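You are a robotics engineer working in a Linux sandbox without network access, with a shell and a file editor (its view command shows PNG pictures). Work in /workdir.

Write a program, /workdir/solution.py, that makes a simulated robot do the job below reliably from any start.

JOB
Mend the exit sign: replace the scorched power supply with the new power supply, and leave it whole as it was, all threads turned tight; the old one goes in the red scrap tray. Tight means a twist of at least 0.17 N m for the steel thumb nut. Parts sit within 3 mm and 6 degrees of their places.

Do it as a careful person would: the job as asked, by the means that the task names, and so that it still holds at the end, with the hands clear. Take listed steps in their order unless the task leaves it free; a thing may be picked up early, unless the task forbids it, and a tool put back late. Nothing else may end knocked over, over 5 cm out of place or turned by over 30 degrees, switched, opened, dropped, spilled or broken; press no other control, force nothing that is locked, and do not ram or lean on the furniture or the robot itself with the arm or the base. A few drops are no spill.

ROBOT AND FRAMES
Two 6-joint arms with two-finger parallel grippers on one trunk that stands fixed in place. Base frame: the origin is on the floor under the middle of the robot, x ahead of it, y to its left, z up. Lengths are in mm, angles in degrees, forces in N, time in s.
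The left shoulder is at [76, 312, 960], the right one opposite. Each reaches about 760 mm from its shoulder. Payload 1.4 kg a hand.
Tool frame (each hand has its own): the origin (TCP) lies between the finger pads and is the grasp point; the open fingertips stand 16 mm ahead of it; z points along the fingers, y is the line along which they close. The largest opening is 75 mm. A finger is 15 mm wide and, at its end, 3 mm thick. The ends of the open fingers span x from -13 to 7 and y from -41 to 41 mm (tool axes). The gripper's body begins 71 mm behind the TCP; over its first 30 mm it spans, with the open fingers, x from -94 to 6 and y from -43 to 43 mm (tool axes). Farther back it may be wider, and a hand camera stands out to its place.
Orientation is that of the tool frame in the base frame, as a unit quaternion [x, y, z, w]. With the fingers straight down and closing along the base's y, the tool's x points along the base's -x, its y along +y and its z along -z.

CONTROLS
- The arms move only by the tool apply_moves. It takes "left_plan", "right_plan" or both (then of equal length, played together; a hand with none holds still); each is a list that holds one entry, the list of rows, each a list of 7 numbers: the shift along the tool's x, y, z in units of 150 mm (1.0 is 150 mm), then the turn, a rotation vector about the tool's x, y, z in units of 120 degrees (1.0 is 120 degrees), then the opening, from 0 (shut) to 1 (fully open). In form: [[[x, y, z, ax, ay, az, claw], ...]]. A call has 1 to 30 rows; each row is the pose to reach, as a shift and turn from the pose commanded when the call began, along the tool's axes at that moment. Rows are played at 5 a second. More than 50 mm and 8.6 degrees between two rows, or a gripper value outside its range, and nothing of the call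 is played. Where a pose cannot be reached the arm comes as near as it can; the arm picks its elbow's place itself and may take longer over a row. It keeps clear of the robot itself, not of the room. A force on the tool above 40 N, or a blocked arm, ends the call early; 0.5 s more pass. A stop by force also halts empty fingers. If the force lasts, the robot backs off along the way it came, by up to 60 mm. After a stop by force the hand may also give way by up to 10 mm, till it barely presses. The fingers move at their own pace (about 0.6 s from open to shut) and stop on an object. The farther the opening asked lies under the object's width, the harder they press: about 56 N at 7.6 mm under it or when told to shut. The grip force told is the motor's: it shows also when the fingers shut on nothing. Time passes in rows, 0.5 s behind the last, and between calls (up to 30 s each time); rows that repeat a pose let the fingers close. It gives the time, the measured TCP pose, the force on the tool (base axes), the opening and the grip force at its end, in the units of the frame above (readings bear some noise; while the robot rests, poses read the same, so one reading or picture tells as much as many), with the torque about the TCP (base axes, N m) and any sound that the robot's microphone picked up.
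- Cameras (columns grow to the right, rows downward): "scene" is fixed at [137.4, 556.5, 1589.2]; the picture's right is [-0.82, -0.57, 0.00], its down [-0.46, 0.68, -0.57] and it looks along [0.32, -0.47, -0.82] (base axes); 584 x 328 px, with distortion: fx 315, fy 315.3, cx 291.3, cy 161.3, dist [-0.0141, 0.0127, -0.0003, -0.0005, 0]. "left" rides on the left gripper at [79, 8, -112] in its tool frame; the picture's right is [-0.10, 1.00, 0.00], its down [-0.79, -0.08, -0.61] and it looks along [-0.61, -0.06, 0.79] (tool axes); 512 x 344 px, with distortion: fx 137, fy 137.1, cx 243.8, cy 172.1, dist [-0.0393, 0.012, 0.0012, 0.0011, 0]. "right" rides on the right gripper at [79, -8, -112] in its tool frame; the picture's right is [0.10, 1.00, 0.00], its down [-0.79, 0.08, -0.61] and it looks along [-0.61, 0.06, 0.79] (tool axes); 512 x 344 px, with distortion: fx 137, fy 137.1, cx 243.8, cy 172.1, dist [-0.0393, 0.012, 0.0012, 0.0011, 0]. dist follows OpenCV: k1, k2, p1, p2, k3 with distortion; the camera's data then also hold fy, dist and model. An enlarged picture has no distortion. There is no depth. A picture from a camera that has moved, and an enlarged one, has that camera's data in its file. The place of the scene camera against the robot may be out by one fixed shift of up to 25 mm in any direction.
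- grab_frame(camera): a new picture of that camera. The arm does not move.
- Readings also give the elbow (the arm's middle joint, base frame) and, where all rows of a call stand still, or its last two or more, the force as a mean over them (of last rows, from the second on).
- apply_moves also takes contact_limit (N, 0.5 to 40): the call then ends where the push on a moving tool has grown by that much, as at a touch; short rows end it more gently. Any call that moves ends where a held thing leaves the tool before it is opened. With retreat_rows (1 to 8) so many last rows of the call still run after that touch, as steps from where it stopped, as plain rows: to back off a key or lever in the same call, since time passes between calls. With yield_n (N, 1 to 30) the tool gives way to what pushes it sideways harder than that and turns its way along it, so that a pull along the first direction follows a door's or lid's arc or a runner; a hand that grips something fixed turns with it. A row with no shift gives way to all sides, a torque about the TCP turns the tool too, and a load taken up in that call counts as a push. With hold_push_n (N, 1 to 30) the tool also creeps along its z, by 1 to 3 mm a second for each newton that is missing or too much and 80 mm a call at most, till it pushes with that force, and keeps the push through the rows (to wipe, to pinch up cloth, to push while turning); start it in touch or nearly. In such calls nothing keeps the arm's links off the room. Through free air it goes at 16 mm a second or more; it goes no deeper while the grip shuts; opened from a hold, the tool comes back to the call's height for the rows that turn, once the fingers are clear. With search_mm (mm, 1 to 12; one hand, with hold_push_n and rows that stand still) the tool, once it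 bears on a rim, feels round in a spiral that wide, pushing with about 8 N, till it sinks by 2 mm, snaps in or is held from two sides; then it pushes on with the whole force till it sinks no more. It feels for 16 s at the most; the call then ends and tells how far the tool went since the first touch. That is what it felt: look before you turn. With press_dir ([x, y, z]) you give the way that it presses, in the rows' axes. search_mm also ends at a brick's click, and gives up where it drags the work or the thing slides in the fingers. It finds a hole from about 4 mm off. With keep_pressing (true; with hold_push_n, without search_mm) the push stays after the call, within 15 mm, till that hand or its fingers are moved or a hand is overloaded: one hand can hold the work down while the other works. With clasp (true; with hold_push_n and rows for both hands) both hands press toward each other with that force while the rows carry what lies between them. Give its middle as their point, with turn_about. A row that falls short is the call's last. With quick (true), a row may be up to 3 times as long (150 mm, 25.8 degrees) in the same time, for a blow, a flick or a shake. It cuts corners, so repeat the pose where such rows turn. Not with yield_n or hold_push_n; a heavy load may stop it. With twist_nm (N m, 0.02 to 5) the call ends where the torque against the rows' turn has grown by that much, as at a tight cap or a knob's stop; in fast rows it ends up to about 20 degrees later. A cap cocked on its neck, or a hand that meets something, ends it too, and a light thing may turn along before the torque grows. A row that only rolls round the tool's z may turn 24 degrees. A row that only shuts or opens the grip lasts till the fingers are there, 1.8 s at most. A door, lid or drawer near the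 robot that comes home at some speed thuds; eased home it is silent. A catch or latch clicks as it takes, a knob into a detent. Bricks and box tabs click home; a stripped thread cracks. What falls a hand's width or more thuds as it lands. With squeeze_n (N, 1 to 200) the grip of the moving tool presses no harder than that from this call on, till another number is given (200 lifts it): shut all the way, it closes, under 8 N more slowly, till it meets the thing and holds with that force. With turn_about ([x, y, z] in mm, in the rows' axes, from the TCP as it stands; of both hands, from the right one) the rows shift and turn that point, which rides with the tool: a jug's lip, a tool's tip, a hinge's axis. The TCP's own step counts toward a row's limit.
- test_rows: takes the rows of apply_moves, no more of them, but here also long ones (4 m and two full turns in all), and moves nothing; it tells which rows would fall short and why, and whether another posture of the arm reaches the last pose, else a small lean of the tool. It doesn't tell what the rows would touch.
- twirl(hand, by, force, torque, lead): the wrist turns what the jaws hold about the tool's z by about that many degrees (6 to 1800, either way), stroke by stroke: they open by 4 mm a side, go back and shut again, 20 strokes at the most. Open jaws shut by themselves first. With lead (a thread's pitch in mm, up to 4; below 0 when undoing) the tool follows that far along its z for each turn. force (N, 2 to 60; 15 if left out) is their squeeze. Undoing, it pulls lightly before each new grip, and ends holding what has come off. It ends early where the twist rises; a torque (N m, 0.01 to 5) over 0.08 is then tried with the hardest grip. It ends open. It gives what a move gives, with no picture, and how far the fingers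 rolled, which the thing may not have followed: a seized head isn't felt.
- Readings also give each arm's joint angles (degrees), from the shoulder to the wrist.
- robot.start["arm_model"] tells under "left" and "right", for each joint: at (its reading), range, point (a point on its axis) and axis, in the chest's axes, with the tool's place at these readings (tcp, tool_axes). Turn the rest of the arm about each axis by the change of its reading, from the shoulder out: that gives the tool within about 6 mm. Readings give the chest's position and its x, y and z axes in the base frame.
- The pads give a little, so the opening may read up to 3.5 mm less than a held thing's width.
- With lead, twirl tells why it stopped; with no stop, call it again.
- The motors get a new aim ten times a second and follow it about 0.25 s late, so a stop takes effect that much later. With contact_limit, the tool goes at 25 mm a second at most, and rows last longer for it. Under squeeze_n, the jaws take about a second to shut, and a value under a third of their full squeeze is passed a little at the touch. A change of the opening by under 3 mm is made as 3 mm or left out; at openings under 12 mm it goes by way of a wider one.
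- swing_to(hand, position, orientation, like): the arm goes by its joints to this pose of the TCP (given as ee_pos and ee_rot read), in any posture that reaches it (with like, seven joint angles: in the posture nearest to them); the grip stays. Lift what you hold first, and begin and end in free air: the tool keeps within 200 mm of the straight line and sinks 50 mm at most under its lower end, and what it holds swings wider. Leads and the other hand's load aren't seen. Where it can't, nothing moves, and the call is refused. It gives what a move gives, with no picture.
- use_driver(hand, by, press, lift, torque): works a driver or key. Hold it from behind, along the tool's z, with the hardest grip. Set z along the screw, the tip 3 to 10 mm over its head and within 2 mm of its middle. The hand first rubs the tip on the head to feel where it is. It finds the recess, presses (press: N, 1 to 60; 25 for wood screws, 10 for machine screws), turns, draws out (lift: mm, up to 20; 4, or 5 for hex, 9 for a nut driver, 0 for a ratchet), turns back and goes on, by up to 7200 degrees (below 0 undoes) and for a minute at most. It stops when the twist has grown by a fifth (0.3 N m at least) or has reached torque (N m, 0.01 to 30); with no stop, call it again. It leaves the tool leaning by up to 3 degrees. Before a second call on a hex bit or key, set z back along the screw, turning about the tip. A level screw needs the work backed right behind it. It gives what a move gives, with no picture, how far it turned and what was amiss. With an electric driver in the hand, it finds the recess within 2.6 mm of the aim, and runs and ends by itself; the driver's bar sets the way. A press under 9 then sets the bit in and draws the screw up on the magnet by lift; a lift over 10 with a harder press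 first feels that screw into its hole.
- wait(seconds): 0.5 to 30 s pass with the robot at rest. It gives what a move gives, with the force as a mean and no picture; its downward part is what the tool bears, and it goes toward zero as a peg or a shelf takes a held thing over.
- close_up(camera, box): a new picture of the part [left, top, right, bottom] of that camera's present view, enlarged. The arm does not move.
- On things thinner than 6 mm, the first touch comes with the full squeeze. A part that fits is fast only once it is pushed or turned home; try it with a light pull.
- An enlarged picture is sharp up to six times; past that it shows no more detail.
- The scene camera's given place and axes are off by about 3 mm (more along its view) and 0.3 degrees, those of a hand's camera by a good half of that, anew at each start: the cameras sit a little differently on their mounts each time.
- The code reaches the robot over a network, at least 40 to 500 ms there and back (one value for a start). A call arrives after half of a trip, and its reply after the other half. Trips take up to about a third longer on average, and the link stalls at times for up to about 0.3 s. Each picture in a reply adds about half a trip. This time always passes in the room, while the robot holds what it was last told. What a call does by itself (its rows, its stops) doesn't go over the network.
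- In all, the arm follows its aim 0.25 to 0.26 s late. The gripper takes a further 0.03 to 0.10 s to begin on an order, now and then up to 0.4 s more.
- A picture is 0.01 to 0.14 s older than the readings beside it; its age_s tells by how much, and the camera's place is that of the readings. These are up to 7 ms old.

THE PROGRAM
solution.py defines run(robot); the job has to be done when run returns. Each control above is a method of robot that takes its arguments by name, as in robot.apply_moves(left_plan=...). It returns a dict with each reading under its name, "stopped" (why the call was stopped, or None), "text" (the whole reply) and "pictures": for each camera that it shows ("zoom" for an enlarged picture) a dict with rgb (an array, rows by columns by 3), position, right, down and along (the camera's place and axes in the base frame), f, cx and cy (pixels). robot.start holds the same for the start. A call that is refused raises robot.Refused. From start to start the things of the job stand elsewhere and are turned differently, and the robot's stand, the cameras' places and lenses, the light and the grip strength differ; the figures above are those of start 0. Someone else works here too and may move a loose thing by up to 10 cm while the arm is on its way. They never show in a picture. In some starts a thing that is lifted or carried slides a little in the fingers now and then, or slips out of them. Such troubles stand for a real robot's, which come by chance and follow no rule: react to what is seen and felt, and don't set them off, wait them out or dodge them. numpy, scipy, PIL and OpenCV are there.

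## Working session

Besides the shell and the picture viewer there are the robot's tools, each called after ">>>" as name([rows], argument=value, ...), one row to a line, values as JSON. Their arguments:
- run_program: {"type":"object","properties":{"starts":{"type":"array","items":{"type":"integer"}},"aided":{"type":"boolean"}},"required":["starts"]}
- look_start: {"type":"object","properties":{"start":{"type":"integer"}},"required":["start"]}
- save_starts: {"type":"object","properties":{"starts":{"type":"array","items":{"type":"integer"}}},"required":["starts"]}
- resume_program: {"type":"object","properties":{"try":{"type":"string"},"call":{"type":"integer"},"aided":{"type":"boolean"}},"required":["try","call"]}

Start 0 reads:
time: 0.0
left_ee_pos: [244.2, 483.6, 989.5]
left_ee_rot: [-0.001, 1.0, 0.005, -0.002]
left_contact_force: [-0.4, 0.5, 0.0]
left_wrist_torque: [-0.01, -0.02, 0.01]
left_width: 75.1
left_grasp_force: 0.0
left_joint angles: [-38.5, 4.3, 0.0, 98.0, 77.5, 90.6, -38.4]
left_elbow: [91.1, 324.9, 1223.3]
right_ee_pos: [264.7, -61.4, 991.8]
right_ee_rot: [-0.002, 1.0, 0.003, -0.002]
right_contact_force: [-0.2, -0.1, 0.0]
right_wrist_torque: [-0.03, 0.02, 0.04]
right_width: 75.1
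right_grasp_force: 0.1
right_joint angles: [43.6, 16.0, 0.0, 83.6, 80.3, 89.5, 43.4]
right_elbow: [127.1, -236.0, 1213.9]
chest position: [0.1, -0.1, 960.1]
chest axes: [[1.0, 0.0002, 0.0], [-0.0002, 1.0, 0.0], [0.0, 0.0, 1.0]]
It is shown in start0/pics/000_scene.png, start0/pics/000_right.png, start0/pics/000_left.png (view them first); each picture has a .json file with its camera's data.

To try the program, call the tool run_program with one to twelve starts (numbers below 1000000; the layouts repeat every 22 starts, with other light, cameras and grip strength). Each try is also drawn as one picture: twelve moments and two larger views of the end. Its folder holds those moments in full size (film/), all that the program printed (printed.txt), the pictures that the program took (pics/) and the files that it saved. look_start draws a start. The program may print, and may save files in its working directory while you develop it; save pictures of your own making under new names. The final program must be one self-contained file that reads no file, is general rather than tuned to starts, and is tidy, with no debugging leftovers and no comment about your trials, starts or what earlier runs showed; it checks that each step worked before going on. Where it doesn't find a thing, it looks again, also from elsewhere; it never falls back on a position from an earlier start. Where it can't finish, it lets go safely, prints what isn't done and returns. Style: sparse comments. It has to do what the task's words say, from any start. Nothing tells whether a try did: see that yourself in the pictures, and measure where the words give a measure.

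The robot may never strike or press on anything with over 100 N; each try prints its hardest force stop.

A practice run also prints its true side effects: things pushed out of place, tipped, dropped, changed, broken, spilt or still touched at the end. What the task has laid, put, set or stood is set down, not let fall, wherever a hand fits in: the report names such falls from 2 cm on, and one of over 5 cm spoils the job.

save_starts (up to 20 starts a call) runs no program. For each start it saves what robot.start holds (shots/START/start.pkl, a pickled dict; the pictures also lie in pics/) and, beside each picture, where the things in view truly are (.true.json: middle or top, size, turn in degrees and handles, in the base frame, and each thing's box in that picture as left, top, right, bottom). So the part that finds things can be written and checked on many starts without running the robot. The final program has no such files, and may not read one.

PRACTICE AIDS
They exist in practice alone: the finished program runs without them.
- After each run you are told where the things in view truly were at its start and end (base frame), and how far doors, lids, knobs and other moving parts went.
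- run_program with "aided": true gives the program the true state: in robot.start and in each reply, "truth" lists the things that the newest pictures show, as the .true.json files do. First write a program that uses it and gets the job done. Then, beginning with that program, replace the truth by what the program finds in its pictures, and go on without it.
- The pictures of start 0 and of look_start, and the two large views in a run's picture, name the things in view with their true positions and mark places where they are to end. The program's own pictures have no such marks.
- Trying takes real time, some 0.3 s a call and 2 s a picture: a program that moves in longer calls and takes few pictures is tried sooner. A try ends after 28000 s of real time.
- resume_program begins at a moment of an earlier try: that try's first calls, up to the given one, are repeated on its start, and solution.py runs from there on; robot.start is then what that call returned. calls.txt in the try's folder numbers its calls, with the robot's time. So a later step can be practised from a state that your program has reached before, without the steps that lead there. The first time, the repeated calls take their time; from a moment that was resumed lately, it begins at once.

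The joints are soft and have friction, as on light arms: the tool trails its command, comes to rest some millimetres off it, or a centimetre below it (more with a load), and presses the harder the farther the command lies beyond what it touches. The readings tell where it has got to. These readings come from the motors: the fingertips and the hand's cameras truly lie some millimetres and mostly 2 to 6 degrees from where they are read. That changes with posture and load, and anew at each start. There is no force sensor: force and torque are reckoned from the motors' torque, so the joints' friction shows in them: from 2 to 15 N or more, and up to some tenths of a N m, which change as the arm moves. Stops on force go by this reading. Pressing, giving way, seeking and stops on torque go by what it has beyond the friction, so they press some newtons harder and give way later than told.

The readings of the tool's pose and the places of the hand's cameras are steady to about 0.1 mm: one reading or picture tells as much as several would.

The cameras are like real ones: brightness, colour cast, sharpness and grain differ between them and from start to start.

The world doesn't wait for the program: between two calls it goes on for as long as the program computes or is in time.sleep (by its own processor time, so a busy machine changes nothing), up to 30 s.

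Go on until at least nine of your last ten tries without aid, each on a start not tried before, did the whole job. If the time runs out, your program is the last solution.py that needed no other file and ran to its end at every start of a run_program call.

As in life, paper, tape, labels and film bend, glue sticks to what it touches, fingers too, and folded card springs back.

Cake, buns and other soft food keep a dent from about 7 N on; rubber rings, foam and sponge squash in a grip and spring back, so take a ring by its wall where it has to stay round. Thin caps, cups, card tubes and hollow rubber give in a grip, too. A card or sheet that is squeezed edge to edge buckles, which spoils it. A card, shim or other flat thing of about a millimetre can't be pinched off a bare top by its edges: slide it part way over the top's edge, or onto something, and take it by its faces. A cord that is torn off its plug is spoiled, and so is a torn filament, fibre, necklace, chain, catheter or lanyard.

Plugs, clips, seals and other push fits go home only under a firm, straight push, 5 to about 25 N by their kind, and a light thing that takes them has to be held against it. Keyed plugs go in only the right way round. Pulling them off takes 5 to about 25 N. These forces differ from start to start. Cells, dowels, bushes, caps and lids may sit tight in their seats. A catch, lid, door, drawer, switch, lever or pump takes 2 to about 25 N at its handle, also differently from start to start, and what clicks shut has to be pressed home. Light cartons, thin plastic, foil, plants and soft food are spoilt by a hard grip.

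```bash
cd /workdir; ls -laR . | head -50; cat start0/pics/*.json; nproc; python3 -c "import cv2, scipy, numpy; print(cv2.__version__, scipy.__version__, numpy.__version__)"
```

```text
.:
total 16
drwxr-xr-x  4 agent agent 4096 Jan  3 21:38 .
drwxr-xr-x 22 root  root  4096 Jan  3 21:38 ..
drwxr-xr-x  2 agent agent 4096 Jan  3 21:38 pics
drwxr-xr-x  3 agent agent 4096 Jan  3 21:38 start0

./pics:
total 8
drwxr-xr-x 2 agent agent 4096 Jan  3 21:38 .
drwxr-xr-x 4 agent agent 4096 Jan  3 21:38 ..

./start0:
total 12
drwxr-xr-x 3 agent agent 4096 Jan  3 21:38 .
drwxr-xr-x 4 agent agent 4096 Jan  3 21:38 ..
drwxr-xr-x 2 agent agent 4096 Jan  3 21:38 pics

./start0/pics:
total 808
drwxr-xr-x 2 agent agent   4096 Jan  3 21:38 .
drwxr-xr-x 3 agent agent   4096 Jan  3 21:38 ..
-rw-r--r-- 1 agent agent    274 Jan  1  1970 000_left.json
-rw-r--r-- 1 agent agent 296534 Jan  1  1970 000_left.png
-rw-r--r-- 1 agent agent    272 Jan  1  1970 000_right.json
-rw-r--r-- 1 agent agent 229110 Jan  1  1970 000_right.png
-rw-r--r-- 1 agent agent    275 Jan  1  1970 000_scene.json
-rw-r--r-- 1 agent agent 275024 Jan  1  1970 000_scene.png
{"position": [165.8, 488.9, 1102.2], "right": [0.0942, 0.9955, 0.0104], "down": [0.7898, -0.0811, 0.6081], "along": [0.6062, -0.0491, -0.7938], "f": 137.0, "cx": 243.8, "cy": 172.1, "fy": 137.1, "dist": [-0.0393, 0.012, 0.0012, 0.0011, 0], "model": "radial", "age_s": 0.053}{"position": [185.7, -69.5, 1103.3], "right": [-0.1019, 0.9947, 0.0079], "down": [0.7897, 0.0761, 0.6087], "along": [0.605, 0.0682, -0.7933], "f": 137.0, "cx": 243.8, "cy": 172.1, "fy": 137.1, "dist": [-0.0393, 0.012, 0.0012, 0.0011, 0], "model": "radial", "age_s": 0.046}{"position": [137.4, 556.5, 1589.2], "right": [-0.8242, -0.5663, 0.0], "down": [-0.4643, 0.6758, -0.5724], "along": [0.3241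, -0.4718, -0.82], "f": 315.0, "cx": 291.3, "cy": 161.3, "fy": 315.3, "dist": [-0.0141, 0.0127, -0.0003, -0.0005, 0], "model": "radial", "age_s": 0.086}2
4.12.0 1.16.1 2.3.5
```

View /workdir/start0/pics/000_scene.png

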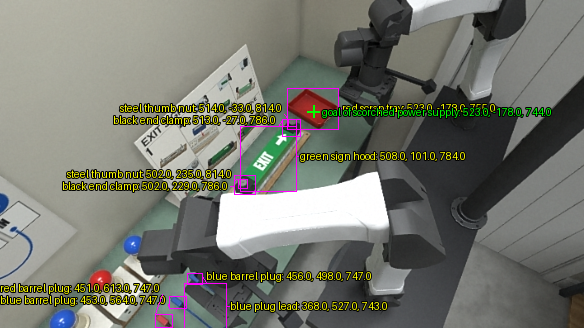

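View /workdir/start0/pics/000_right.png

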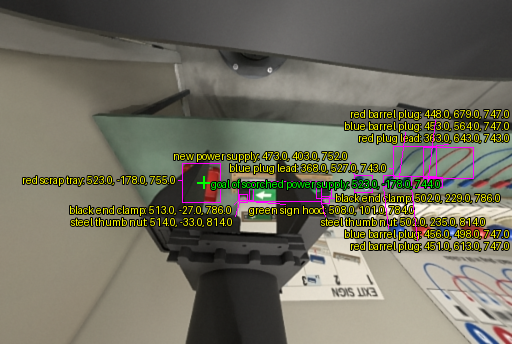

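View /workdir/start0/pics/000_left.png

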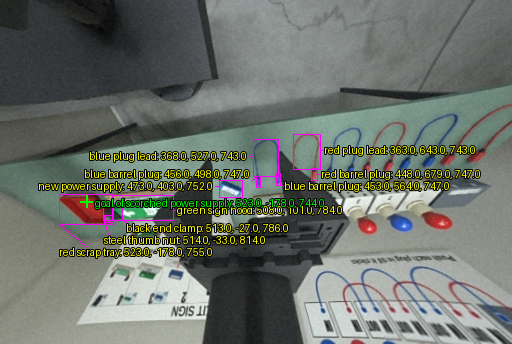

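>>> save_starts(starts=[0,1,2,3,4,5,6,7,8,9,10,11,12,13,14,15,16,17,18,19])

```text
shots/0: start.pkl, pics/000_scene.true.json, pics/000_right.true.json, pics/000_left.true.json
shots/1: start.pkl, pics/000_scene.true.json, pics/000_right.true.json, pics/000_left.true.json
shots/2: start.pkl, pics/000_scene.true.json, pics/000_right.true.json, pics/000_left.true.json
shots/3: start.pkl, pics/000_scene.true.json, pics/000_right.true.json, pics/000_left.true.json
shots/4: start.pkl, pics/000_scene.true.json, pics/000_right.true.json, pics/000_left.true.json
shots/5: start.pkl, pics/000_scene.true.json, pics/000_right.true.json, pics/000_left.true.json
shots/6: start.pkl, pics/000_scene.true.json, pics/000_right.true.json, pics/000_left.true.json
shots/7: start.pkl, pics/000_scene.true.json, pics/000_right.true.json, pics/000_left.true.json
shots/8: start.pkl, pics/000_scene.true.json, pics/000_right.true.json, pics/000_left.true.json
shots/9: start.pkl, pics/000_scene.true.json, pics/000_right.true.json, pics/000_left.true.json
shots/10: start.pkl, pics/000_scene.true.json, pics/000_right.true.json, pics/000_left.true.json
shots/11: start.pkl, pics/000_scene.true.json, pics/000_right.true.json, pics/000_left.true.json
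shots/12: start.pkl, pics/000_scene.true.json, pics/000_right.true.json, pics/000_left.true.json
shots/13: start.pkl, pics/000_scene.true.json, pics/000_right.true.json, pics/000_left.true.json
shots/14: start.pkl, pics/000_scene.true.json, pics/000_right.true.json, pics/000_left.true.json
shots/15: start.pkl, pics/000_scene.true.json, pics/000_right.true.json, pics/000_left.true.json
shots/16: start.pkl, pics/000_scene.true.json, pics/000_right.true.json, pics/000_left.true.json
shots/17: start.pkl, pics/000_scene.true.json, pics/000_right.true.json, pics/000_left.true.json
shots/18: start.pkl, pics/000_scene.true.json, pics/000_right.true.json, pics/000_left.true.json
shots/19: start.pkl, pics/000_scene.true.json, pics/000_right.true.json, pics/000_left.true.json
```

>>> save_starts(starts=[20,21,22,23])

```text
shots/20: start.pkl, pics/000_scene.true.json, pics/000_right.true.json, pics/000_left.true.json
shots/21: start.pkl, pics/000_scene.true.json, pics/000_right.true.json, pics/000_left.true.json
shots/22: start.pkl, pics/000_scene.true.json, pics/000_right.true.json, pics/000_left.true.json
shots/23: start.pkl, pics/000_scene.true.json, pics/000_right.true.json, pics/000_left.true.json
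```

```bash
cd /workdir; ls shots/0 shots/0/pics; cat shots/0/pics/000_scene.true.json; echo; cat shots/0/pics/000_left.true.json; echo; python3 -c "
import pickle
s=pickle.load(open('shots/0/start.pkl','rb'))
for k,v in s.items():
    if k=='pictures':
        for c,p in v.items(): print(c,{a:(b if a!='rgb' else b.shape) for a,b in p.items()})
    else: print(k,repr(v))
"
```

```text
shots/0:
pics
start.pkl

shots/0/pics:
000_left.json
000_left.png
000_left.true.json
000_right.json
000_right.png
000_right.true.json
000_scene.json
000_scene.png
000_scene.true.json
{"time_s": 0.0, "things": [{"name": "green sign hood", "centre": [508.0, 101.0, 784.0], "size": [230.0, 56.0, 36.0], "yaw": -87.0, "tilt": 0, "foot_top_z": [766.0, 802.0], "box": [240, 126, 296, 191]}, {"name": "black end clamp", "centre": [502.0, 229.0, 786.0], "size": [46.0, 42.0, 41.0], "yaw": -87.0, "tilt": 0, "foot_top_z": [766.0, 807.0], "box": [234, 175, 255, 194]}, {"name": "black end clamp", "centre": [513.0, -27.0, 786.0], "size": [46.0, 42.0, 41.0], "yaw": 93.0, "tilt": 0, "foot_top_z": [766.0, 807.0], "box": [282, 119, 300, 136]}, {"name": "new power supply", "centre": [473.0, 403.0, 752.0], "size": [74.0, 24.0, 24.0], "yaw": -125.0, "tilt": 0, "foot_top_z": [740.0, 764.0]}, {"name": "steel thumb nut", "centre": [502.0, 235.0, 814.0], "size": [25.0, 25.0, 15.0], "yaw": -87.0, "tilt": 0, "foot_top_z": [807.0, 822.0], "box": [238, 179, 247, 188]}, {"name": "steel thumb nut", "centre": [514.0, -33.0, 814.0], "size": [25.0, 25.0, 15.0], "yaw": -87.0, "tilt": 0, "foot_top_z": [807.0, 822.0], "box": [288, 119, 296, 126]}, {"name": "scrap tray", "top": [523.0, -178.0, 744.0], "size": [109.0, 144.0], "yaw": -96.0}, {"name": "blue plug lead", "centre": [368.0, 527.0, 743.0], "corners": [[431.0, 563.0, 747.0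], [323.0, 548.0, 742.0], [333.0, 498.0, 742.0], [434.0, 497.0, 747.0]], "top_z": 747.0, "box": [184, 283, 226, 330]}, {"name": "red plug lead", "centre": [363.0, 643.0, 743.0], "corners": [[425.0, 678.0, 747.0], [322.0, 666.0, 742.0], [322.0, 619.0, 742.0], [428.0, 612.0, 747.0]], "top_z": 747.0}, {"name": "blue barrel plug", "centre": [456.0, 498.0, 747.0], "size": [14.0, 14.0, 50.0], "yaw": -87.0, "tilt": 90, "foot_top_z": [740.0, 754.0], "box": [187, 273, 202, 284]}, {"name": "blue barrel plug", "centre": [453.0, 564.0, 747.0], "size": [14.0, 14.0, 50.0], "yaw": -87.0, "tilt": 90, "foot_top_z": [740.0, 754.0], "box": [169, 296, 186, 308]}, {"name": "red barrel plug", "centre": [451.0, 613.0, 747.0], "size": [14.0, 14.0, 50.0], "yaw": -87.0, "tilt": 90, "foot_top_z": [740.0, 754.0], "box": [155, 314, 172, 327]}, {"name": "red scrap tray", "centre": [523.0, -178.0, 755.0], "size": [115.0, 150.0, 30.0], "yaw": -96.0, "tilt": 0, "foot_top_z": [740.0, 770.0], "box": [287, 88, 338, 129]}, {"name": "red barrel plug", "centre": [448.0, 679.0, 747.0], "size": [14.0, 14.0, 50.0], "yaw": -87.0, "tilt": 90, "foot_top_z": [740.0, 754.0]}]}
{"time_s": 0.0, "things": [{"name": "green sign hood", "centre": [508.0, 101.0, 784.0], "size": [230.0, 56.0, 36.0], "yaw": -87.0, "tilt": 0, "foot_top_z": [766.0, 802.0], "box": [112, 195, 173, 220]}, {"name": "black end clamp", "centre": [502.0, 229.0, 786.0], "size": [46.0, 42.0, 41.0], "yaw": -87.0, "tilt": 0, "foot_top_z": [766.0, 807.0]}, {"name": "black end clamp", "centre": [513.0, -27.0, 786.0], "size": [46.0, 42.0, 41.0], "yaw": 93.0, "tilt": 0, "foot_top_z": [766.0, 807.0], "box": [103, 203, 122, 220]}, {"name": "new power supply", "centre": [473.0, 403.0, 752.0], "size": [74.0, 24.0, 24.0], "yaw": -125.0, "tilt": 0, "foot_top_z": [740.0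, 764.0], "box": [219, 180, 242, 197]}, {"name": "steel thumb nut", "centre": [502.0, 235.0, 814.0], "size": [25.0, 25.0, 15.0], "yaw": -87.0, "tilt": 0, "foot_top_z": [807.0, 822.0]}, {"name": "steel thumb nut", "centre": [514.0, -33.0, 814.0], "size": [25.0, 25.0, 15.0], "yaw": -87.0, "tilt": 0, "foot_top_z": [807.0, 822.0], "box": [104, 215, 113, 222]}, {"name": "scrap tray", "top": [523.0, -178.0, 744.0], "size": [109.0, 144.0], "yaw": -96.0}, {"name": "blue plug lead", "centre": [368.0, 527.0, 743.0], "corners": [[431.0, 563.0, 747.0], [323.0, 548.0, 742.0], [333.0, 498.0, 742.0], [434.0, 497.0, 747.0]], "top_z": 747.0, "box": [253, 139, 278, 176]}, {"name": "red plug lead", "centre": [363.0, 643.0, 743.0], "corners": [[425.0, 678.0, 747.0], [322.0, 666.0, 742.0], [322.0, 619.0, 742.0], [428.0, 612.0, 747.0]], "top_z": 747.0, "box": [293, 134, 320, 169]}, {"name": "blue barrel plug", "centre": [456.0, 498.0, 747.0], "size": [14.0, 14.0, 50.0], "yaw": -87.0, "tilt": 90, "foot_top_z": [740.0, 754.0], "box": [256, 176, 260, 187]}, {"name": "blue barrel plug", "centre": [453.0, 564.0, 747.0], "size": [14.0, 14.0, 50.0], "yaw": -87.0, "tilt": 90, "foot_top_z": [740.0, 754.0], "box": [276, 173, 280, 185]}, {"name": "red barrel plug", "centre": [451.0, 613.0, 747.0], "size": [14.0, 14.0, 50.0], "yaw": -87.0, "tilt": 90, "foot_top_z": [740.0, 754.0]}, {"name": "red scrap tray", "centre": [523.0, -178.0, 755.0], "size": [115.0, 150.0, 30.0], "yaw": -96.0, "tilt": 0, "foot_top_z": [740.0, 770.0], "box": [59, 194, 113, 224]}, {"name": "red barrel plug", "centre": [448.0, 679.0, 747.0], "size": [14.0, 14.0, 50.0], "yaw": -87.0, "tilt": 90, "foot_top_z": [740.0, 754.0], "box": [311, 168, 317, 180]}]}
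stopped None
text 'time: 0.0\nleft_ee_pos: [244.2, 483.6, 989.5]\nleft_ee_rot: [-0.001, 1.0, 0.005, -0.002]\nleft_contact_force: [-0.4, 0.5, 0.0]\nleft_wrist_torque: [-0.01, -0.02, 0.01]\nleft_width: 75.1\nleft_grasp_force: 0.0\nleft_joint angles: [-38.5, 4.3, 0.0, 98.0, 77.5, 90.6, -38.4]\nleft_elbow: [91.1, 324.9, 1223.3]\nright_ee_pos: [264.7, -61.4, 991.8]\nright_ee_rot: [-0.002, 1.0, 0.003, -0.002]\nright_contact_force: [-0.2, -0.1, 0.0]\nright_wrist_torque: [-0.03, 0.02, 0.04]\nright_width: 75.1\nright_grasp_force: 0.1\nright_joint angles: [43.6, 16.0, 0.0, 83.6, 80.3, 89.5, 43.4]\nright_elbow: [127.1, -236.0, 1213.9]\nchest position: [0.1, -0.1, 960.1]\nchest axes: [[1.0, 0.0002, 0.0], [-0.0002, 1.0, 0.0], [0.0, 0.0, 1.0]]'
time 0.0
left_ee_pos [244.2, 483.6, 989.5]
left_ee_rot [-0.001, 1.0, 0.005, -0.002]
left_contact_force [-0.4, 0.5, 0.0]
left_wrist_torque [-0.01, -0.02, 0.01]
left_width 75.1
left_grasp_force 0.0
left_joint angles [-38.5, 4.3, 0.0, 98.0, 77.5, 90.6, -38.4]
left_elbow [91.1, 324.9, 1223.3]
right_ee_pos [264.7, -61.4, 991.8]
right_ee_rot [-0.002, 1.0, 0.003, -0.002]
right_contact_force [-0.2, -0.1, 0.0]
right_wrist_torque [-0.03, 0.02, 0.04]
right_width 75.1
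right_grasp_force 0.1
right_joint angles [43.6, 16.0, 0.0, 83.6, 80.3, 89.5, 43.4]
right_elbow [127.1, -236.0, 1213.9]
chest position [0.1, -0.1, 960.1]
chest axes [[1.0, 0.0002, 0.0], [-0.0002, 1.0, 0.0], [0.0, 0.0, 1.0]]
scene {'position': array([ 137.4,  556.5, 1589.2]), 'right': array([-0.8242, -0.5663,  0.    ]), 'down': array([-0.4643,  0.6758, -0.5724]), 'along': array([ 0.3241, -0.4718, -0.82  ]), 'f': 315.0, 'cx': 291.3, 'cy': 161.3, 'fy': 315.3, 'dist': array([-0.0141,  0.0127, -0.0003, -0.0005,  0.    ]), 'model': 'radial', 'age_s': 0.086, 'rgb': (328, 584, 3)}
right {'position': array([ 185.7,  -69.5, 1103.3]), 'right': array([-0.1019,  0.9947,  0.0079]), 'down': array([0.7897, 0.0761, 0.6087]), 'along': array([ 0.605 ,  0.0682, -0.7933]), 'f': 137.0, 'cx': 243.8, 'cy': 172.1, 'fy': 137.1, 'dist': array([-0.0393,  0.012 ,  0.0012,  0.0011,  0.    ]), 'model': 'radial', 'age_s': 0.046, 'rgb': (344, 512, 3)}
left {'position': array([ 165.8,  488.9, 1102.2]), 'right': array([0.0942, 0.9955, 0.0104]), 'down': array([ 0.7898, -0.0811,  0.6081]), 'along': array([ 0.6062, -0.0491, -0.7938]), 'f': 137.0, 'cx': 243.8, 'cy': 172.1, 'fy': 137.1, 'dist': array([-0.0393,  0.012 ,  0.0012,  0.0011,  0.    ]), 'model': 'radial', 'age_s': 0.053, 'rgb': (344, 512, 3)}
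arm_model {'left': {'at': [-38.47, 4.29, 0.01, 97.98, 77.48, 90.59, -38.4], 'range': [[-148.0, 173.0], [-88.0, 118.0], [0.0, 0.0], [2.0, 175.0], [-88.0, 88.0], [2.0, 178.0], [-118.0, 118.0]], 'point': [[60.0, 300.0, -40.9], [75.7, 312.4, 0.0], [75.7, 312.4, 0.0], [91.1, 324.7, 263.3], [288.5, 481.6, 269.9], [319.7, 506.4, 196.0], [288.7, 482.2, 160.6]], 'axis': [[0.0, 0.0, -1.0], [-0.6221, 0.783, 0.0], [0.0, 0.0, 0.0], [-0.6221, 0.783, 0.0], [-0.6221, 0.783, 0.0], [0.7829, 0.6221, 0.0046], [0.0028, -0.011, 0.9999]], 'slides': [False, False, False, False, False, False, False], 'tcp': [244.3, 483.6, 29.7], 'tool_axes': [[-1.0, -0.0013, 0.0028], [-0.0013, 0.9999, 0.011], [-0.0028, 0.011, -0.9999]]}, 'right': {'at': [43.6, 15.97, 0.0, 83.63, 80.27, 89.54, 43.45], 'range': [[-148.0, 173.0], [-88.0, 118.0], [0.0, 0.0], [2.0, 175.0], [-88.0, 88.0], [2.0, 178.0], [-118.0, 118.0]], 'point': [[60.0, -300.0, -40.9], [74.5, -286.2, 0.0], [74.5, -286.2, 0.0], [127.1, -236.1, 253.8], [309.3, -62.6, 272.1], [338.0, -35.2, 198.2], [309.2, -62.2, 162.8]], 'axis': [[0.0, 0.0, 1.0], [-0.6897, 0.7241, 0.0], [0.0, 0.0, 0.0], [-0.6897, 0.7241, 0.0], [-0.6897, 0.7241, 0.0], [-0.7241, -0.6897, -0.0021], [-0.004, 0.0073, -1.0]], 'slides': [False, False, False, False, False, False, False], 'tcp': [264.7, -61.4, 32.0], 'tool_axes': [[-1.0, -0.0027, 0.004], [-0.0027, 1.0, 0.0073], [-0.004, 0.0073, -1.0]]}}
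```

```bash
cd /workdir; cat > mont.py <<'E'
import pickle,sys,numpy as np
from PIL import Image, ImageDraw
cam=sys.argv[1]; ids=list(map(int,sys.argv[3:])); 
ims=[]
for i in ids:
    s=pickle.load(open(f'shots/{i}/start.pkl','rb'))
    im=Image.fromarray(s['pictures'][cam]['rgb']); ImageDraw.Draw(im).text((4,4),str(i),fill=(255,255,0)); ims.append(im)
w,h=ims[0].size; n=3
M=Image.new('RGB',(w*n,h*((len(ims)+n-1)//n)))
for k,im in enumerate(ims): M.paste(im,((k%n)*w,(k//n)*h))
M.save(sys.argv[2])
E
mkdir -p tmp; python3 mont.py scene tmp/m1.png 0 1 2 3 4 5 6 7 8 9 10 11;  python3 mont.py scene tmp/m2.png 12 13 14 15 16 17 18 19 20 21 22 23
python3 - <<'E'
import json,pickle
for i in range(24):
    T={}
    for c in ['scene','left','right']:
        for t in json.load(open(f'shots/{i}/pics/000_{c}.true.json'))['things']:
            T[(t['name'],str(t.get('centre',t.get('top'))))]=t
    s=pickle.load(open(f'shots/{i}/start.pkl','rb'))
    print('---',i,s['left_ee_pos'],s['right_ee_pos'],s['pictures']['scene']['position'],s['chest position'])
    for (n,c),t in T.items():
        if 'plug' in n or n=='scrap tray': continue
        print('  ',n,c,t.get('size'),t.get('yaw'))
E
```

```text
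--- 0 [244.2, 483.6, 989.5] [264.7, -61.4, 991.8] [ 137.4  556.5 1589.2] [0.1, -0.1, 960.1]
   green sign hood [508.0, 101.0, 784.0] [230.0, 56.0, 36.0] -87.0
   black end clamp [502.0, 229.0, 786.0] [46.0, 42.0, 41.0] -87.0
   black end clamp [513.0, -27.0, 786.0] [46.0, 42.0, 41.0] 93.0
   new power supply [473.0, 403.0, 752.0] [74.0, 24.0, 24.0] -125.0
   steel thumb nut [502.0, 235.0, 814.0] [25.0, 25.0, 15.0] -87.0
   steel thumb nut [514.0, -33.0, 814.0] [25.0, 25.0, 15.0] -87.0
   red scrap tray [523.0, -178.0, 755.0] [115.0, 150.0, 30.0] -96.0
--- 1 [266.0, 460.9, 998.6] [296.9, -149.2, 999.2] [ -22.5  476.8 1620.6] [-0.1, -0.0, 960.0]
   green sign hood [512.0, 46.0, 791.0] [230.0, 56.0, 36.0] -83.0
   black end clamp [497.0, 173.0, 794.0] [46.0, 42.0, 41.0] -83.0
   black end clamp [527.0, -81.0, 794.0] [46.0, 42.0, 41.0] 97.0
   new power supply [372.0, 361.0, 759.0] [74.0, 24.0, 24.0] -148.0
   steel thumb nut [496.0, 179.0, 822.0] [25.0, 25.0, 15.0] -83.0
   steel thumb nut [528.0, -87.0, 822.0] [25.0, 25.0, 15.0] -83.0
   red scrap tray [457.0, -273.0, 762.0] [115.0, 150.0, 30.0] -62.0
   exit sign leaflet [658.0, 46.0, 896.0] [420.0, 105.0, 298.0] -82.0
--- 2 [246.8, 480.6, 980.6] [307.6, -124.4, 982.7] [ 180.6  207.8 1723.6] [-0.0, -0.1, 959.9]
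   green sign hood [515.0, 88.0, 775.0] [230.0, 56.0, 36.0] -91.0
   black end clamp [518.0, 216.0, 777.0] [46.0, 42.0, 41.0] -91.0
   black end clamp [512.0, -40.0, 777.0] [46.0, 42.0, 41.0] 89.0
   new power supply [534.0, 402.0, 743.0] [74.0, 24.0, 24.0] -31.0
   steel thumb nut [518.0, 222.0, 805.0] [25.0, 25.0, 15.0] -91.0
   steel thumb nut [511.0, -46.0, 805.0] [25.0, 25.0, 15.0] -91.0
   red scrap tray [454.0, -165.0, 746.0] [115.0, 150.0, 30.0] -120.0
--- 3 [243.5, 484.9, 996.3] [309.3, -122.6, 998.5] [ 169.2  134.4 1758.8] [0.1, -0.0, 960.0]
   green sign hood [484.0, 106.0, 790.0] [230.0, 56.0, 36.0] -83.0
   black end clamp [470.0, 233.0, 793.0] [46.0, 42.0, 41.0] -83.0
   black end clamp [499.0, -21.0, 793.0] [46.0, 42.0, 41.0] 97.0
   new power supply [465.0, 407.0, 758.0] [74.0, 24.0, 24.0] 77.0
   steel thumb nut [469.0, 239.0, 821.0] [25.0, 25.0, 15.0] -83.0
   steel thumb nut [500.0, -27.0, 821.0] [25.0, 25.0, 15.0] -83.0
   red scrap tray [601.0, -185.0, 761.0] [115.0, 150.0, 30.0] -77.0
--- 4 [283.5, 429.8, 987.6] [313.8, -237.1, 989.7] [-101.8  580.  1908.2] [-0.1, -0.1, 960.0]
   green sign hood [509.0, -24.0, 782.0] [230.0, 56.0, 36.0] -93.0
   black end clamp [515.0, 104.0, 784.0] [46.0, 42.0, 41.0] -93.0
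   black end clamp [503.0, -152.0, 784.0] [46.0, 42.0, 41.0] 87.0
   new power supply [407.0, 283.0, 750.0] [74.0, 24.0, 24.0] 23.0
   steel thumb nut [515.0, 110.0, 812.0] [25.0, 25.0, 15.0] -93.0
   steel thumb nut [502.0, -158.0, 812.0] [25.0, 25.0, 15.0] -93.0
   red scrap tray [451.0, -343.0, 753.0] [115.0, 150.0, 30.0] -62.0
   exit sign leaflet [629.0, -137.0, 887.0] [420.0, 105.0, 298.0] -91.0
--- 5 [291.8, 420.7, 991.1] [225.9, -498.4, 991.6] [ -54.6  379.3 1610.5] [0.1, -0.2, 960.1]
   green sign hood [508.0, -51.0, 785.0] [230.0, 56.0, 36.0] -92.0
   black end clamp [512.0, 77.0, 787.0] [46.0, 42.0, 41.0] -92.0
   black end clamp [504.0, -179.0, 787.0] [46.0, 42.0, 41.0] 88.0
   new power supply [570.0, 222.0, 753.0] [74.0, 24.0, 24.0] 94.0
   steel thumb nut [512.0, 83.0, 815.0] [25.0, 25.0, 15.0] -92.0
   steel thumb nut [504.0, -185.0, 815.0] [25.0, 25.0, 15.0] -92.0
   red scrap tray [406.0, -345.0, 756.0] [115.0, 150.0, 30.0] -120.0
--- 6 [270.1, 455.9, 989.8] [299.8, -147.5, 1012.7] [ 126.5  561.6 1573.3] [0.1, 0.0, 960.2]
   green sign hood [528.0, 33.0, 783.0] [230.0, 56.0, 36.0] -95.0
   black end clamp [539.0, 160.0, 786.0] [46.0, 42.0, 41.0] -95.0
   black end clamp [516.0, -95.0, 786.0] [46.0, 42.0, 41.0] 85.0
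   new power supply [444.0, 377.0, 751.0] [74.0, 24.0, 24.0] -14.0
   steel thumb nut [539.0, 166.0, 814.0] [25.0, 25.0, 15.0] -95.0
   steel thumb nut [516.0, -101.0, 814.0] [25.0, 25.0, 15.0] -95.0
   red scrap tray [492.0, -290.0, 754.0] [115.0, 150.0, 30.0] -64.0
   exit sign leaflet [672.0, 31.0, 888.0] [420.0, 105.0, 298.0] -92.0
--- 7 [243.9, 484.9, 1028.1] [264.7, -67.2, 989.7] [  94.6  505.2 1600.5] [-0.2, -0.0, 960.0]
   green sign hood [506.0, 103.0, 781.0] [230.0, 56.0, 36.0] -84.0
   black end clamp [494.0, 231.0, 784.0] [46.0, 42.0, 41.0] -84.0
   black end clamp [518.0, -24.0, 784.0] [46.0, 42.0, 41.0] 96.0
   new power supply [348.0, 182.0, 749.0] [74.0, 24.0, 24.0] -141.0
   steel thumb nut [493.0, 237.0, 812.0] [25.0, 25.0, 15.0] -84.0
   steel thumb nut [519.0, -30.0, 812.0] [25.0, 25.0, 15.0] -84.0
   red scrap tray [591.0, -170.0, 752.0] [115.0, 150.0, 30.0] -81.0
--- 8 [270.1, 450.0, 990.1] [312.0, -118.7, 991.3] [ 114.8  540.9 1599.5] [-0.0, 0.0, 960.2]
   green sign hood [490.0, 25.0, 783.0] [230.0, 56.0, 36.0] -88.0
   black end clamp [486.0, 152.0, 786.0] [46.0, 42.0, 41.0] -88.0
   black end clamp [495.0, -103.0, 786.0] [46.0, 42.0, 41.0] 92.0
   new power supply [473.0, 255.0, 751.0] [74.0, 24.0, 24.0] 179.0
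   steel thumb nut [485.0, 158.0, 814.0] [25.0, 25.0, 15.0] -88.0
   steel thumb nut [495.0, -109.0, 814.0] [25.0, 25.0, 15.0] -88.0
   red scrap tray [456.0, -286.0, 754.0] [115.0, 150.0, 30.0] -110.0
   exit sign leaflet [640.0, 65.0, 888.0] [420.0, 105.0, 298.0] -91.0
--- 9 [290.3, 423.3, 1022.2] [228.5, -497.0, 988.5] [ 140.4 -195.4 1801.9] [0.2, 0.1, 960.1]
   green sign hood [479.0, -38.0, 782.0] [230.0, 56.0, 36.0] -91.0
   black end clamp [480.0, 90.0, 784.0] [46.0, 42.0, 41.0] -91.0
   black end clamp [478.0, -166.0, 784.0] [46.0, 42.0, 41.0] 89.0
   new power supply [557.0, 268.0, 750.0] [74.0, 24.0, 24.0] -59.0
   steel thumb nut [481.0, 96.0, 812.0] [25.0, 25.0, 15.0] -91.0
   steel thumb nut [478.0, -172.0, 812.0] [25.0, 25.0, 15.0] -91.0
   red scrap tray [425.0, -353.0, 753.0] [115.0, 150.0, 30.0] -77.0
--- 10 [231.9, 500.0, 996.9] [267.3, -52.4, 998.8] [ 110.1  317.  1732.8] [0.0, 0.1, 959.9]
   green sign hood [483.0, 133.0, 790.0] [230.0, 56.0, 36.0] -83.0
   black end clamp [468.0, 260.0, 793.0] [46.0, 42.0, 41.0] -83.0
   black end clamp [498.0, 6.0, 793.0] [46.0, 42.0, 41.0] 97.0
   new power supply [383.0, 400.0, 758.0] [74.0, 24.0, 24.0] -77.0
   steel thumb nut [467.0, 266.0, 821.0] [25.0, 25.0, 15.0] -83.0
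   steel thumb nut [499.0, 0.0, 821.0] [25.0, 25.0, 15.0] -83.0
   red scrap tray [473.0, -147.0, 761.0] [115.0, 150.0, 30.0] -111.0
   exit sign leaflet [616.0, 147.0, 895.0] [420.0, 105.0, 298.0] -81.0
--- 11 [277.7, 443.5, 1013.5] [296.3, -152.5, 985.3] [  35.9  179.7 1744.6] [-0.1, -0.1, 960.1]
   green sign hood [480.0, 7.0, 777.0] [230.0, 56.0, 36.0] -85.0
   black end clamp [469.0, 135.0, 780.0] [46.0, 42.0, 41.0] -85.0
   black end clamp [490.0, -120.0, 780.0] [46.0, 42.0, 41.0] 95.0
   new power supply [352.0, 215.0, 745.0] [74.0, 24.0, 24.0] -36.0
   steel thumb nut [469.0, 141.0, 808.0] [25.0, 25.0, 15.0] -85.0
   steel thumb nut [491.0, -126.0, 808.0] [25.0, 25.0, 15.0] -85.0
   red scrap tray [461.0, -309.0, 748.0] [115.0, 150.0, 30.0] -107.0
   exit sign leaflet [610.0, -77.0, 882.0] [420.0, 105.0, 298.0] -85.0
--- 12 [253.9, 476.3, 984.4] [254.8, -94.3, 1019.9] [  73.4  235.1 1729.4] [-0.0, -0.0, 960.0]
   green sign hood [469.0, 80.0, 777.0] [230.0, 56.0, 36.0] -86.0
   black end clamp [459.0, 207.0, 780.0] [46.0, 42.0, 41.0] -86.0
   black end clamp [478.0, -48.0, 780.0] [46.0, 42.0, 41.0] 94.0
   new power supply [377.0, 120.0, 745.0] [74.0, 24.0, 24.0] -75.0
   steel thumb nut [458.0, 213.0, 808.0] [25.0, 25.0, 15.0] -86.0
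   steel thumb nut [479.0, -54.0, 808.0] [25.0, 25.0, 15.0] -86.0
   red scrap tray [462.0, -233.0, 748.0] [115.0, 150.0, 30.0] -110.0
   exit sign leaflet [614.0, 84.0, 882.0] [420.0, 105.0, 298.0] -84.0
--- 13 [306.0, 301.5, 997.7] [276.4, -411.6, 997.9] [ 443.9  497.5 1526. ] [-0.1, 0.1, 960.1]
   green sign hood [490.0, -260.0, 791.0] [230.0, 56.0, 36.0] -131.0
   black end clamp [574.0, -163.0, 793.0] [46.0, 42.0, 41.0] -131.0
   black end clamp [407.0, -357.0, 793.0] [46.0, 42.0, 41.0] 49.0
   new power supply [403.0, -126.0, 759.0] [74.0, 24.0, 24.0] 169.0
   steel thumb nut [578.0, -159.0, 821.0] [25.0, 25.0, 15.0] -131.0
   steel thumb nut [403.0, -362.0, 821.0] [25.0, 25.0, 15.0] -131.0
   red scrap tray [223.0, -408.0, 762.0] [115.0, 150.0, 30.0] -112.0
   exit sign leaflet [635.0, -309.0, 896.0] [420.0, 105.0, 298.0] -130.0
--- 14 [249.0, 480.6, 993.4] [257.0, -93.3, 994.7] [  58.1  566.  1567.1] [-0.1, -0.0, 960.0]
   green sign hood [513.0, 90.0, 788.0] [230.0, 56.0, 36.0] -86.0
   black end clamp [505.0, 218.0, 790.0] [46.0, 42.0, 41.0] -86.0
   black end clamp [522.0, -37.0, 790.0] [46.0, 42.0, 41.0] 94.0
   new power supply [414.0, 292.0, 756.0] [74.0, 24.0, 24.0] 40.0
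   steel thumb nut [522.0, -43.0, 818.0] [25.0, 25.0, 15.0] -86.0
   red scrap tray [492.0, -197.0, 759.0] [115.0, 150.0, 30.0] -107.0
--- 15 [288.4, 167.4, 1028.7] [312.4, -121.0, 989.1] [ 184.2  524.9 1525.6] [-0.1, -0.1, 959.9]
   green sign hood [513.0, 83.0, 781.0] [230.0, 56.0, 36.0] -85.0
   black end clamp [503.0, 211.0, 783.0] [46.0, 42.0, 41.0] -85.0
   black end clamp [524.0, -44.0, 783.0] [46.0, 42.0, 41.0] 95.0
   new power supply [356.0, 85.0, 749.0] [74.0, 24.0, 24.0] -24.0
   steel thumb nut [503.0, 217.0, 811.0] [25.0, 25.0, 15.0] -85.0
   steel thumb nut [524.0, -50.0, 811.0] [25.0, 25.0, 15.0] -85.0
   red scrap tray [460.0, -173.0, 752.0] [115.0, 150.0, 30.0] -107.0
   exit sign leaflet [639.0, 193.0, 886.0] [420.0, 105.0, 298.0] -82.0
--- 16 [257.3, 466.6, 1030.4] [255.7, -92.7, 1029.9] [ -67.8  690.1 1356.2] [0.2, -0.0, 960.0]
   green sign hood [499.0, 68.0, 781.0] [230.0, 56.0, 36.0] -84.0
   black end clamp [486.0, 195.0, 783.0] [46.0, 42.0, 41.0] -84.0
   black end clamp [513.0, -60.0, 783.0] [46.0, 42.0, 41.0] 96.0
   new power supply [501.0, 391.0, 749.0] [74.0, 24.0, 24.0] 6.0
   steel thumb nut [486.0, 201.0, 811.0] [25.0, 25.0, 15.0] -84.0
   steel thumb nut [513.0, -66.0, 811.0] [25.0, 25.0, 15.0] -84.0
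   red scrap tray [469.0, -255.0, 752.0] [115.0, 150.0, 30.0] -105.0
   exit sign leaflet [636.0, 20.0, 886.0] [420.0, 105.0, 298.0] -87.0
--- 17 [305.4, 302.5, 994.4] [285.1, -414.9, 993.8] [ 675.   492.  1407.7] [-0.1, 0.0, 959.9]
   green sign hood [474.0, -270.0, 787.0] [230.0, 56.0, 36.0] -133.0
   black end clamp [562.0, -177.0, 789.0] [46.0, 42.0, 41.0] -133.0
   black end clamp [386.0, -363.0, 789.0] [46.0, 42.0, 41.0] 47.0
   new power supply [495.0, -63.0, 755.0] [74.0, 24.0, 24.0] -11.0
   steel thumb nut [566.0, -172.0, 817.0] [25.0, 25.0, 15.0] -133.0
   steel thumb nut [382.0, -367.0, 817.0] [25.0, 25.0, 15.0] -133.0
   red scrap tray [234.0, -449.0, 758.0] [115.0, 150.0, 30.0] -159.0
   exit sign leaflet [606.0, -336.0, 892.0] [420.0, 105.0, 298.0] -131.0
--- 18 [248.2, 480.7, 980.7] [314.3, -110.1, 982.5] [ 158.9  575.2 1576.4] [0.0, -0.1, 960.2]
   green sign hood [527.0, 93.0, 774.0] [230.0, 56.0, 36.0] -88.0
   black end clamp [522.0, 220.0, 777.0] [46.0, 42.0, 41.0] -88.0
   black end clamp [532.0, -35.0, 777.0] [46.0, 42.0, 41.0] 92.0
   new power supply [608.0, 331.0, 742.0] [74.0, 24.0, 24.0] -102.0
   steel thumb nut [522.0, 226.0, 805.0] [25.0, 25.0, 15.0] -88.0
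   steel thumb nut [532.0, -41.0, 805.0] [25.0, 25.0, 15.0] -88.0
   red scrap tray [492.0, -184.0, 745.0] [115.0, 150.0, 30.0] -78.0
   exit sign leaflet [671.0, 51.0, 879.0] [420.0, 105.0, 298.0] -85.0
--- 19 [251.4, 476.4, 996.5] [264.1, -71.4, 997.1] [ 141.4  -45.7 1767.7] [-0.2, -0.0, 959.8]
   green sign hood [525.0, 88.0, 790.0] [230.0, 56.0, 36.0] -84.0
   black end clamp [511.0, 215.0, 792.0] [46.0, 42.0, 41.0] -84.0
   black end clamp [539.0, -39.0, 792.0] [46.0, 42.0, 41.0] 96.0
   new power supply [443.0, 81.0, 758.0] [74.0, 24.0, 24.0] -76.0
   steel thumb nut [510.0, 221.0, 820.0] [25.0, 25.0, 15.0] -84.0
   steel thumb nut [540.0, -45.0, 820.0] [25.0, 25.0, 15.0] -84.0
   red scrap tray [498.0, -232.0, 761.0] [115.0, 150.0, 30.0] -108.0
   exit sign leaflet [674.0, 65.0, 895.0] [420.0, 105.0, 298.0] -82.0
--- 20 [263.9, 464.4, 997.9] [255.6, -93.3, 998.8] [ 242.3  596.4 1586. ] [-0.0, 0.0, 959.9]
   green sign hood [531.0, 41.0, 791.0] [230.0, 56.0, 36.0] -97.0
   black end clamp [546.0, 168.0, 793.0] [46.0, 42.0, 41.0] -97.0
   black end clamp [516.0, -86.0, 793.0] [46.0, 42.0, 41.0] 83.0
   new power supply [428.0, 175.0, 759.0] [74.0, 24.0, 24.0] -29.0
   steel thumb nut [546.0, 174.0, 821.0] [25.0, 25.0, 15.0] -97.0
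   steel thumb nut [516.0, -92.0, 821.0] [25.0, 25.0, 15.0] -97.0
   red scrap tray [406.0, -204.0, 762.0] [115.0, 150.0, 30.0] -125.0
   exit sign leaflet [670.0, -63.0, 896.0] [420.0, 105.0, 298.0] -98.0
--- 21 [272.1, 454.6, 990.2] [294.8, -155.7, 992.4] [ 134.4  121.6 1761.2] [-0.1, 0.0, 960.1]
   green sign hood [502.0, 23.0, 784.0] [230.0, 56.0, 36.0] -96.0
   black end clamp [515.0, 150.0, 787.0] [46.0, 42.0, 41.0] -96.0
   black end clamp [488.0, -104.0, 787.0] [46.0, 42.0, 41.0] 84.0
   new power supply [381.0, 233.0, 752.0] [74.0, 24.0, 24.0] -159.0
   steel thumb nut [516.0, 156.0, 815.0] [25.0, 25.0, 15.0] -96.0
   steel thumb nut [487.0, -110.0, 815.0] [25.0, 25.0, 15.0] -96.0
   red scrap tray [390.0, -270.0, 755.0] [115.0, 150.0, 30.0] -73.0
   exit sign leaflet [639.0, 10.0, 889.0] [420.0, 105.0, 298.0] -91.0
--- 22 [245.9, 487.7, 997.0] [256.8, -89.3, 997.9] [ 159.   258.8 1727.7] [0.2, -0.1, 959.9]
   green sign hood [508.0, 101.0, 790.0] [230.0, 56.0, 36.0] -87.0
   black end clamp [502.0, 228.0, 792.0] [46.0, 42.0, 41.0] -87.0
   black end clamp [513.0, -27.0, 792.0] [46.0, 42.0, 41.0] 93.0
   new power supply [473.0, 403.0, 758.0] [74.0, 24.0, 24.0] -125.0
   steel thumb nut [502.0, 234.0, 820.0] [25.0, 25.0, 15.0] -87.0
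   steel thumb nut [514.0, -33.0, 820.0] [25.0, 25.0, 15.0] -87.0
   red scrap tray [523.0, -178.0, 761.0] [115.0, 150.0, 30.0] -96.0
--- 23 [266.2, 460.9, 1006.4] [297.0, -149.6, 983.2] [ 128.3   36.9 1781.6] [-0.1, -0.0, 959.9]
   green sign hood [512.0, 46.0, 775.0] [230.0, 56.0, 36.0] -83.0
   black end clamp [497.0, 173.0, 778.0] [46.0, 42.0, 41.0] -83.0
   black end clamp [527.0, -81.0, 778.0] [46.0, 42.0, 41.0] 97.0
   new power supply [372.0, 361.0, 743.0] [74.0, 24.0, 24.0] -148.0
   steel thumb nut [496.0, 179.0, 806.0] [25.0, 25.0, 15.0] -83.0
   steel thumb nut [528.0, -87.0, 806.0] [25.0, 25.0, 15.0] -83.0
   red scrap tray [457.0, -273.0, 746.0] [115.0, 150.0, 30.0] -62.0
   exit sign leaflet [658.0, 46.0, 880.0] [420.0, 105.0, 298.0] -82.0
```

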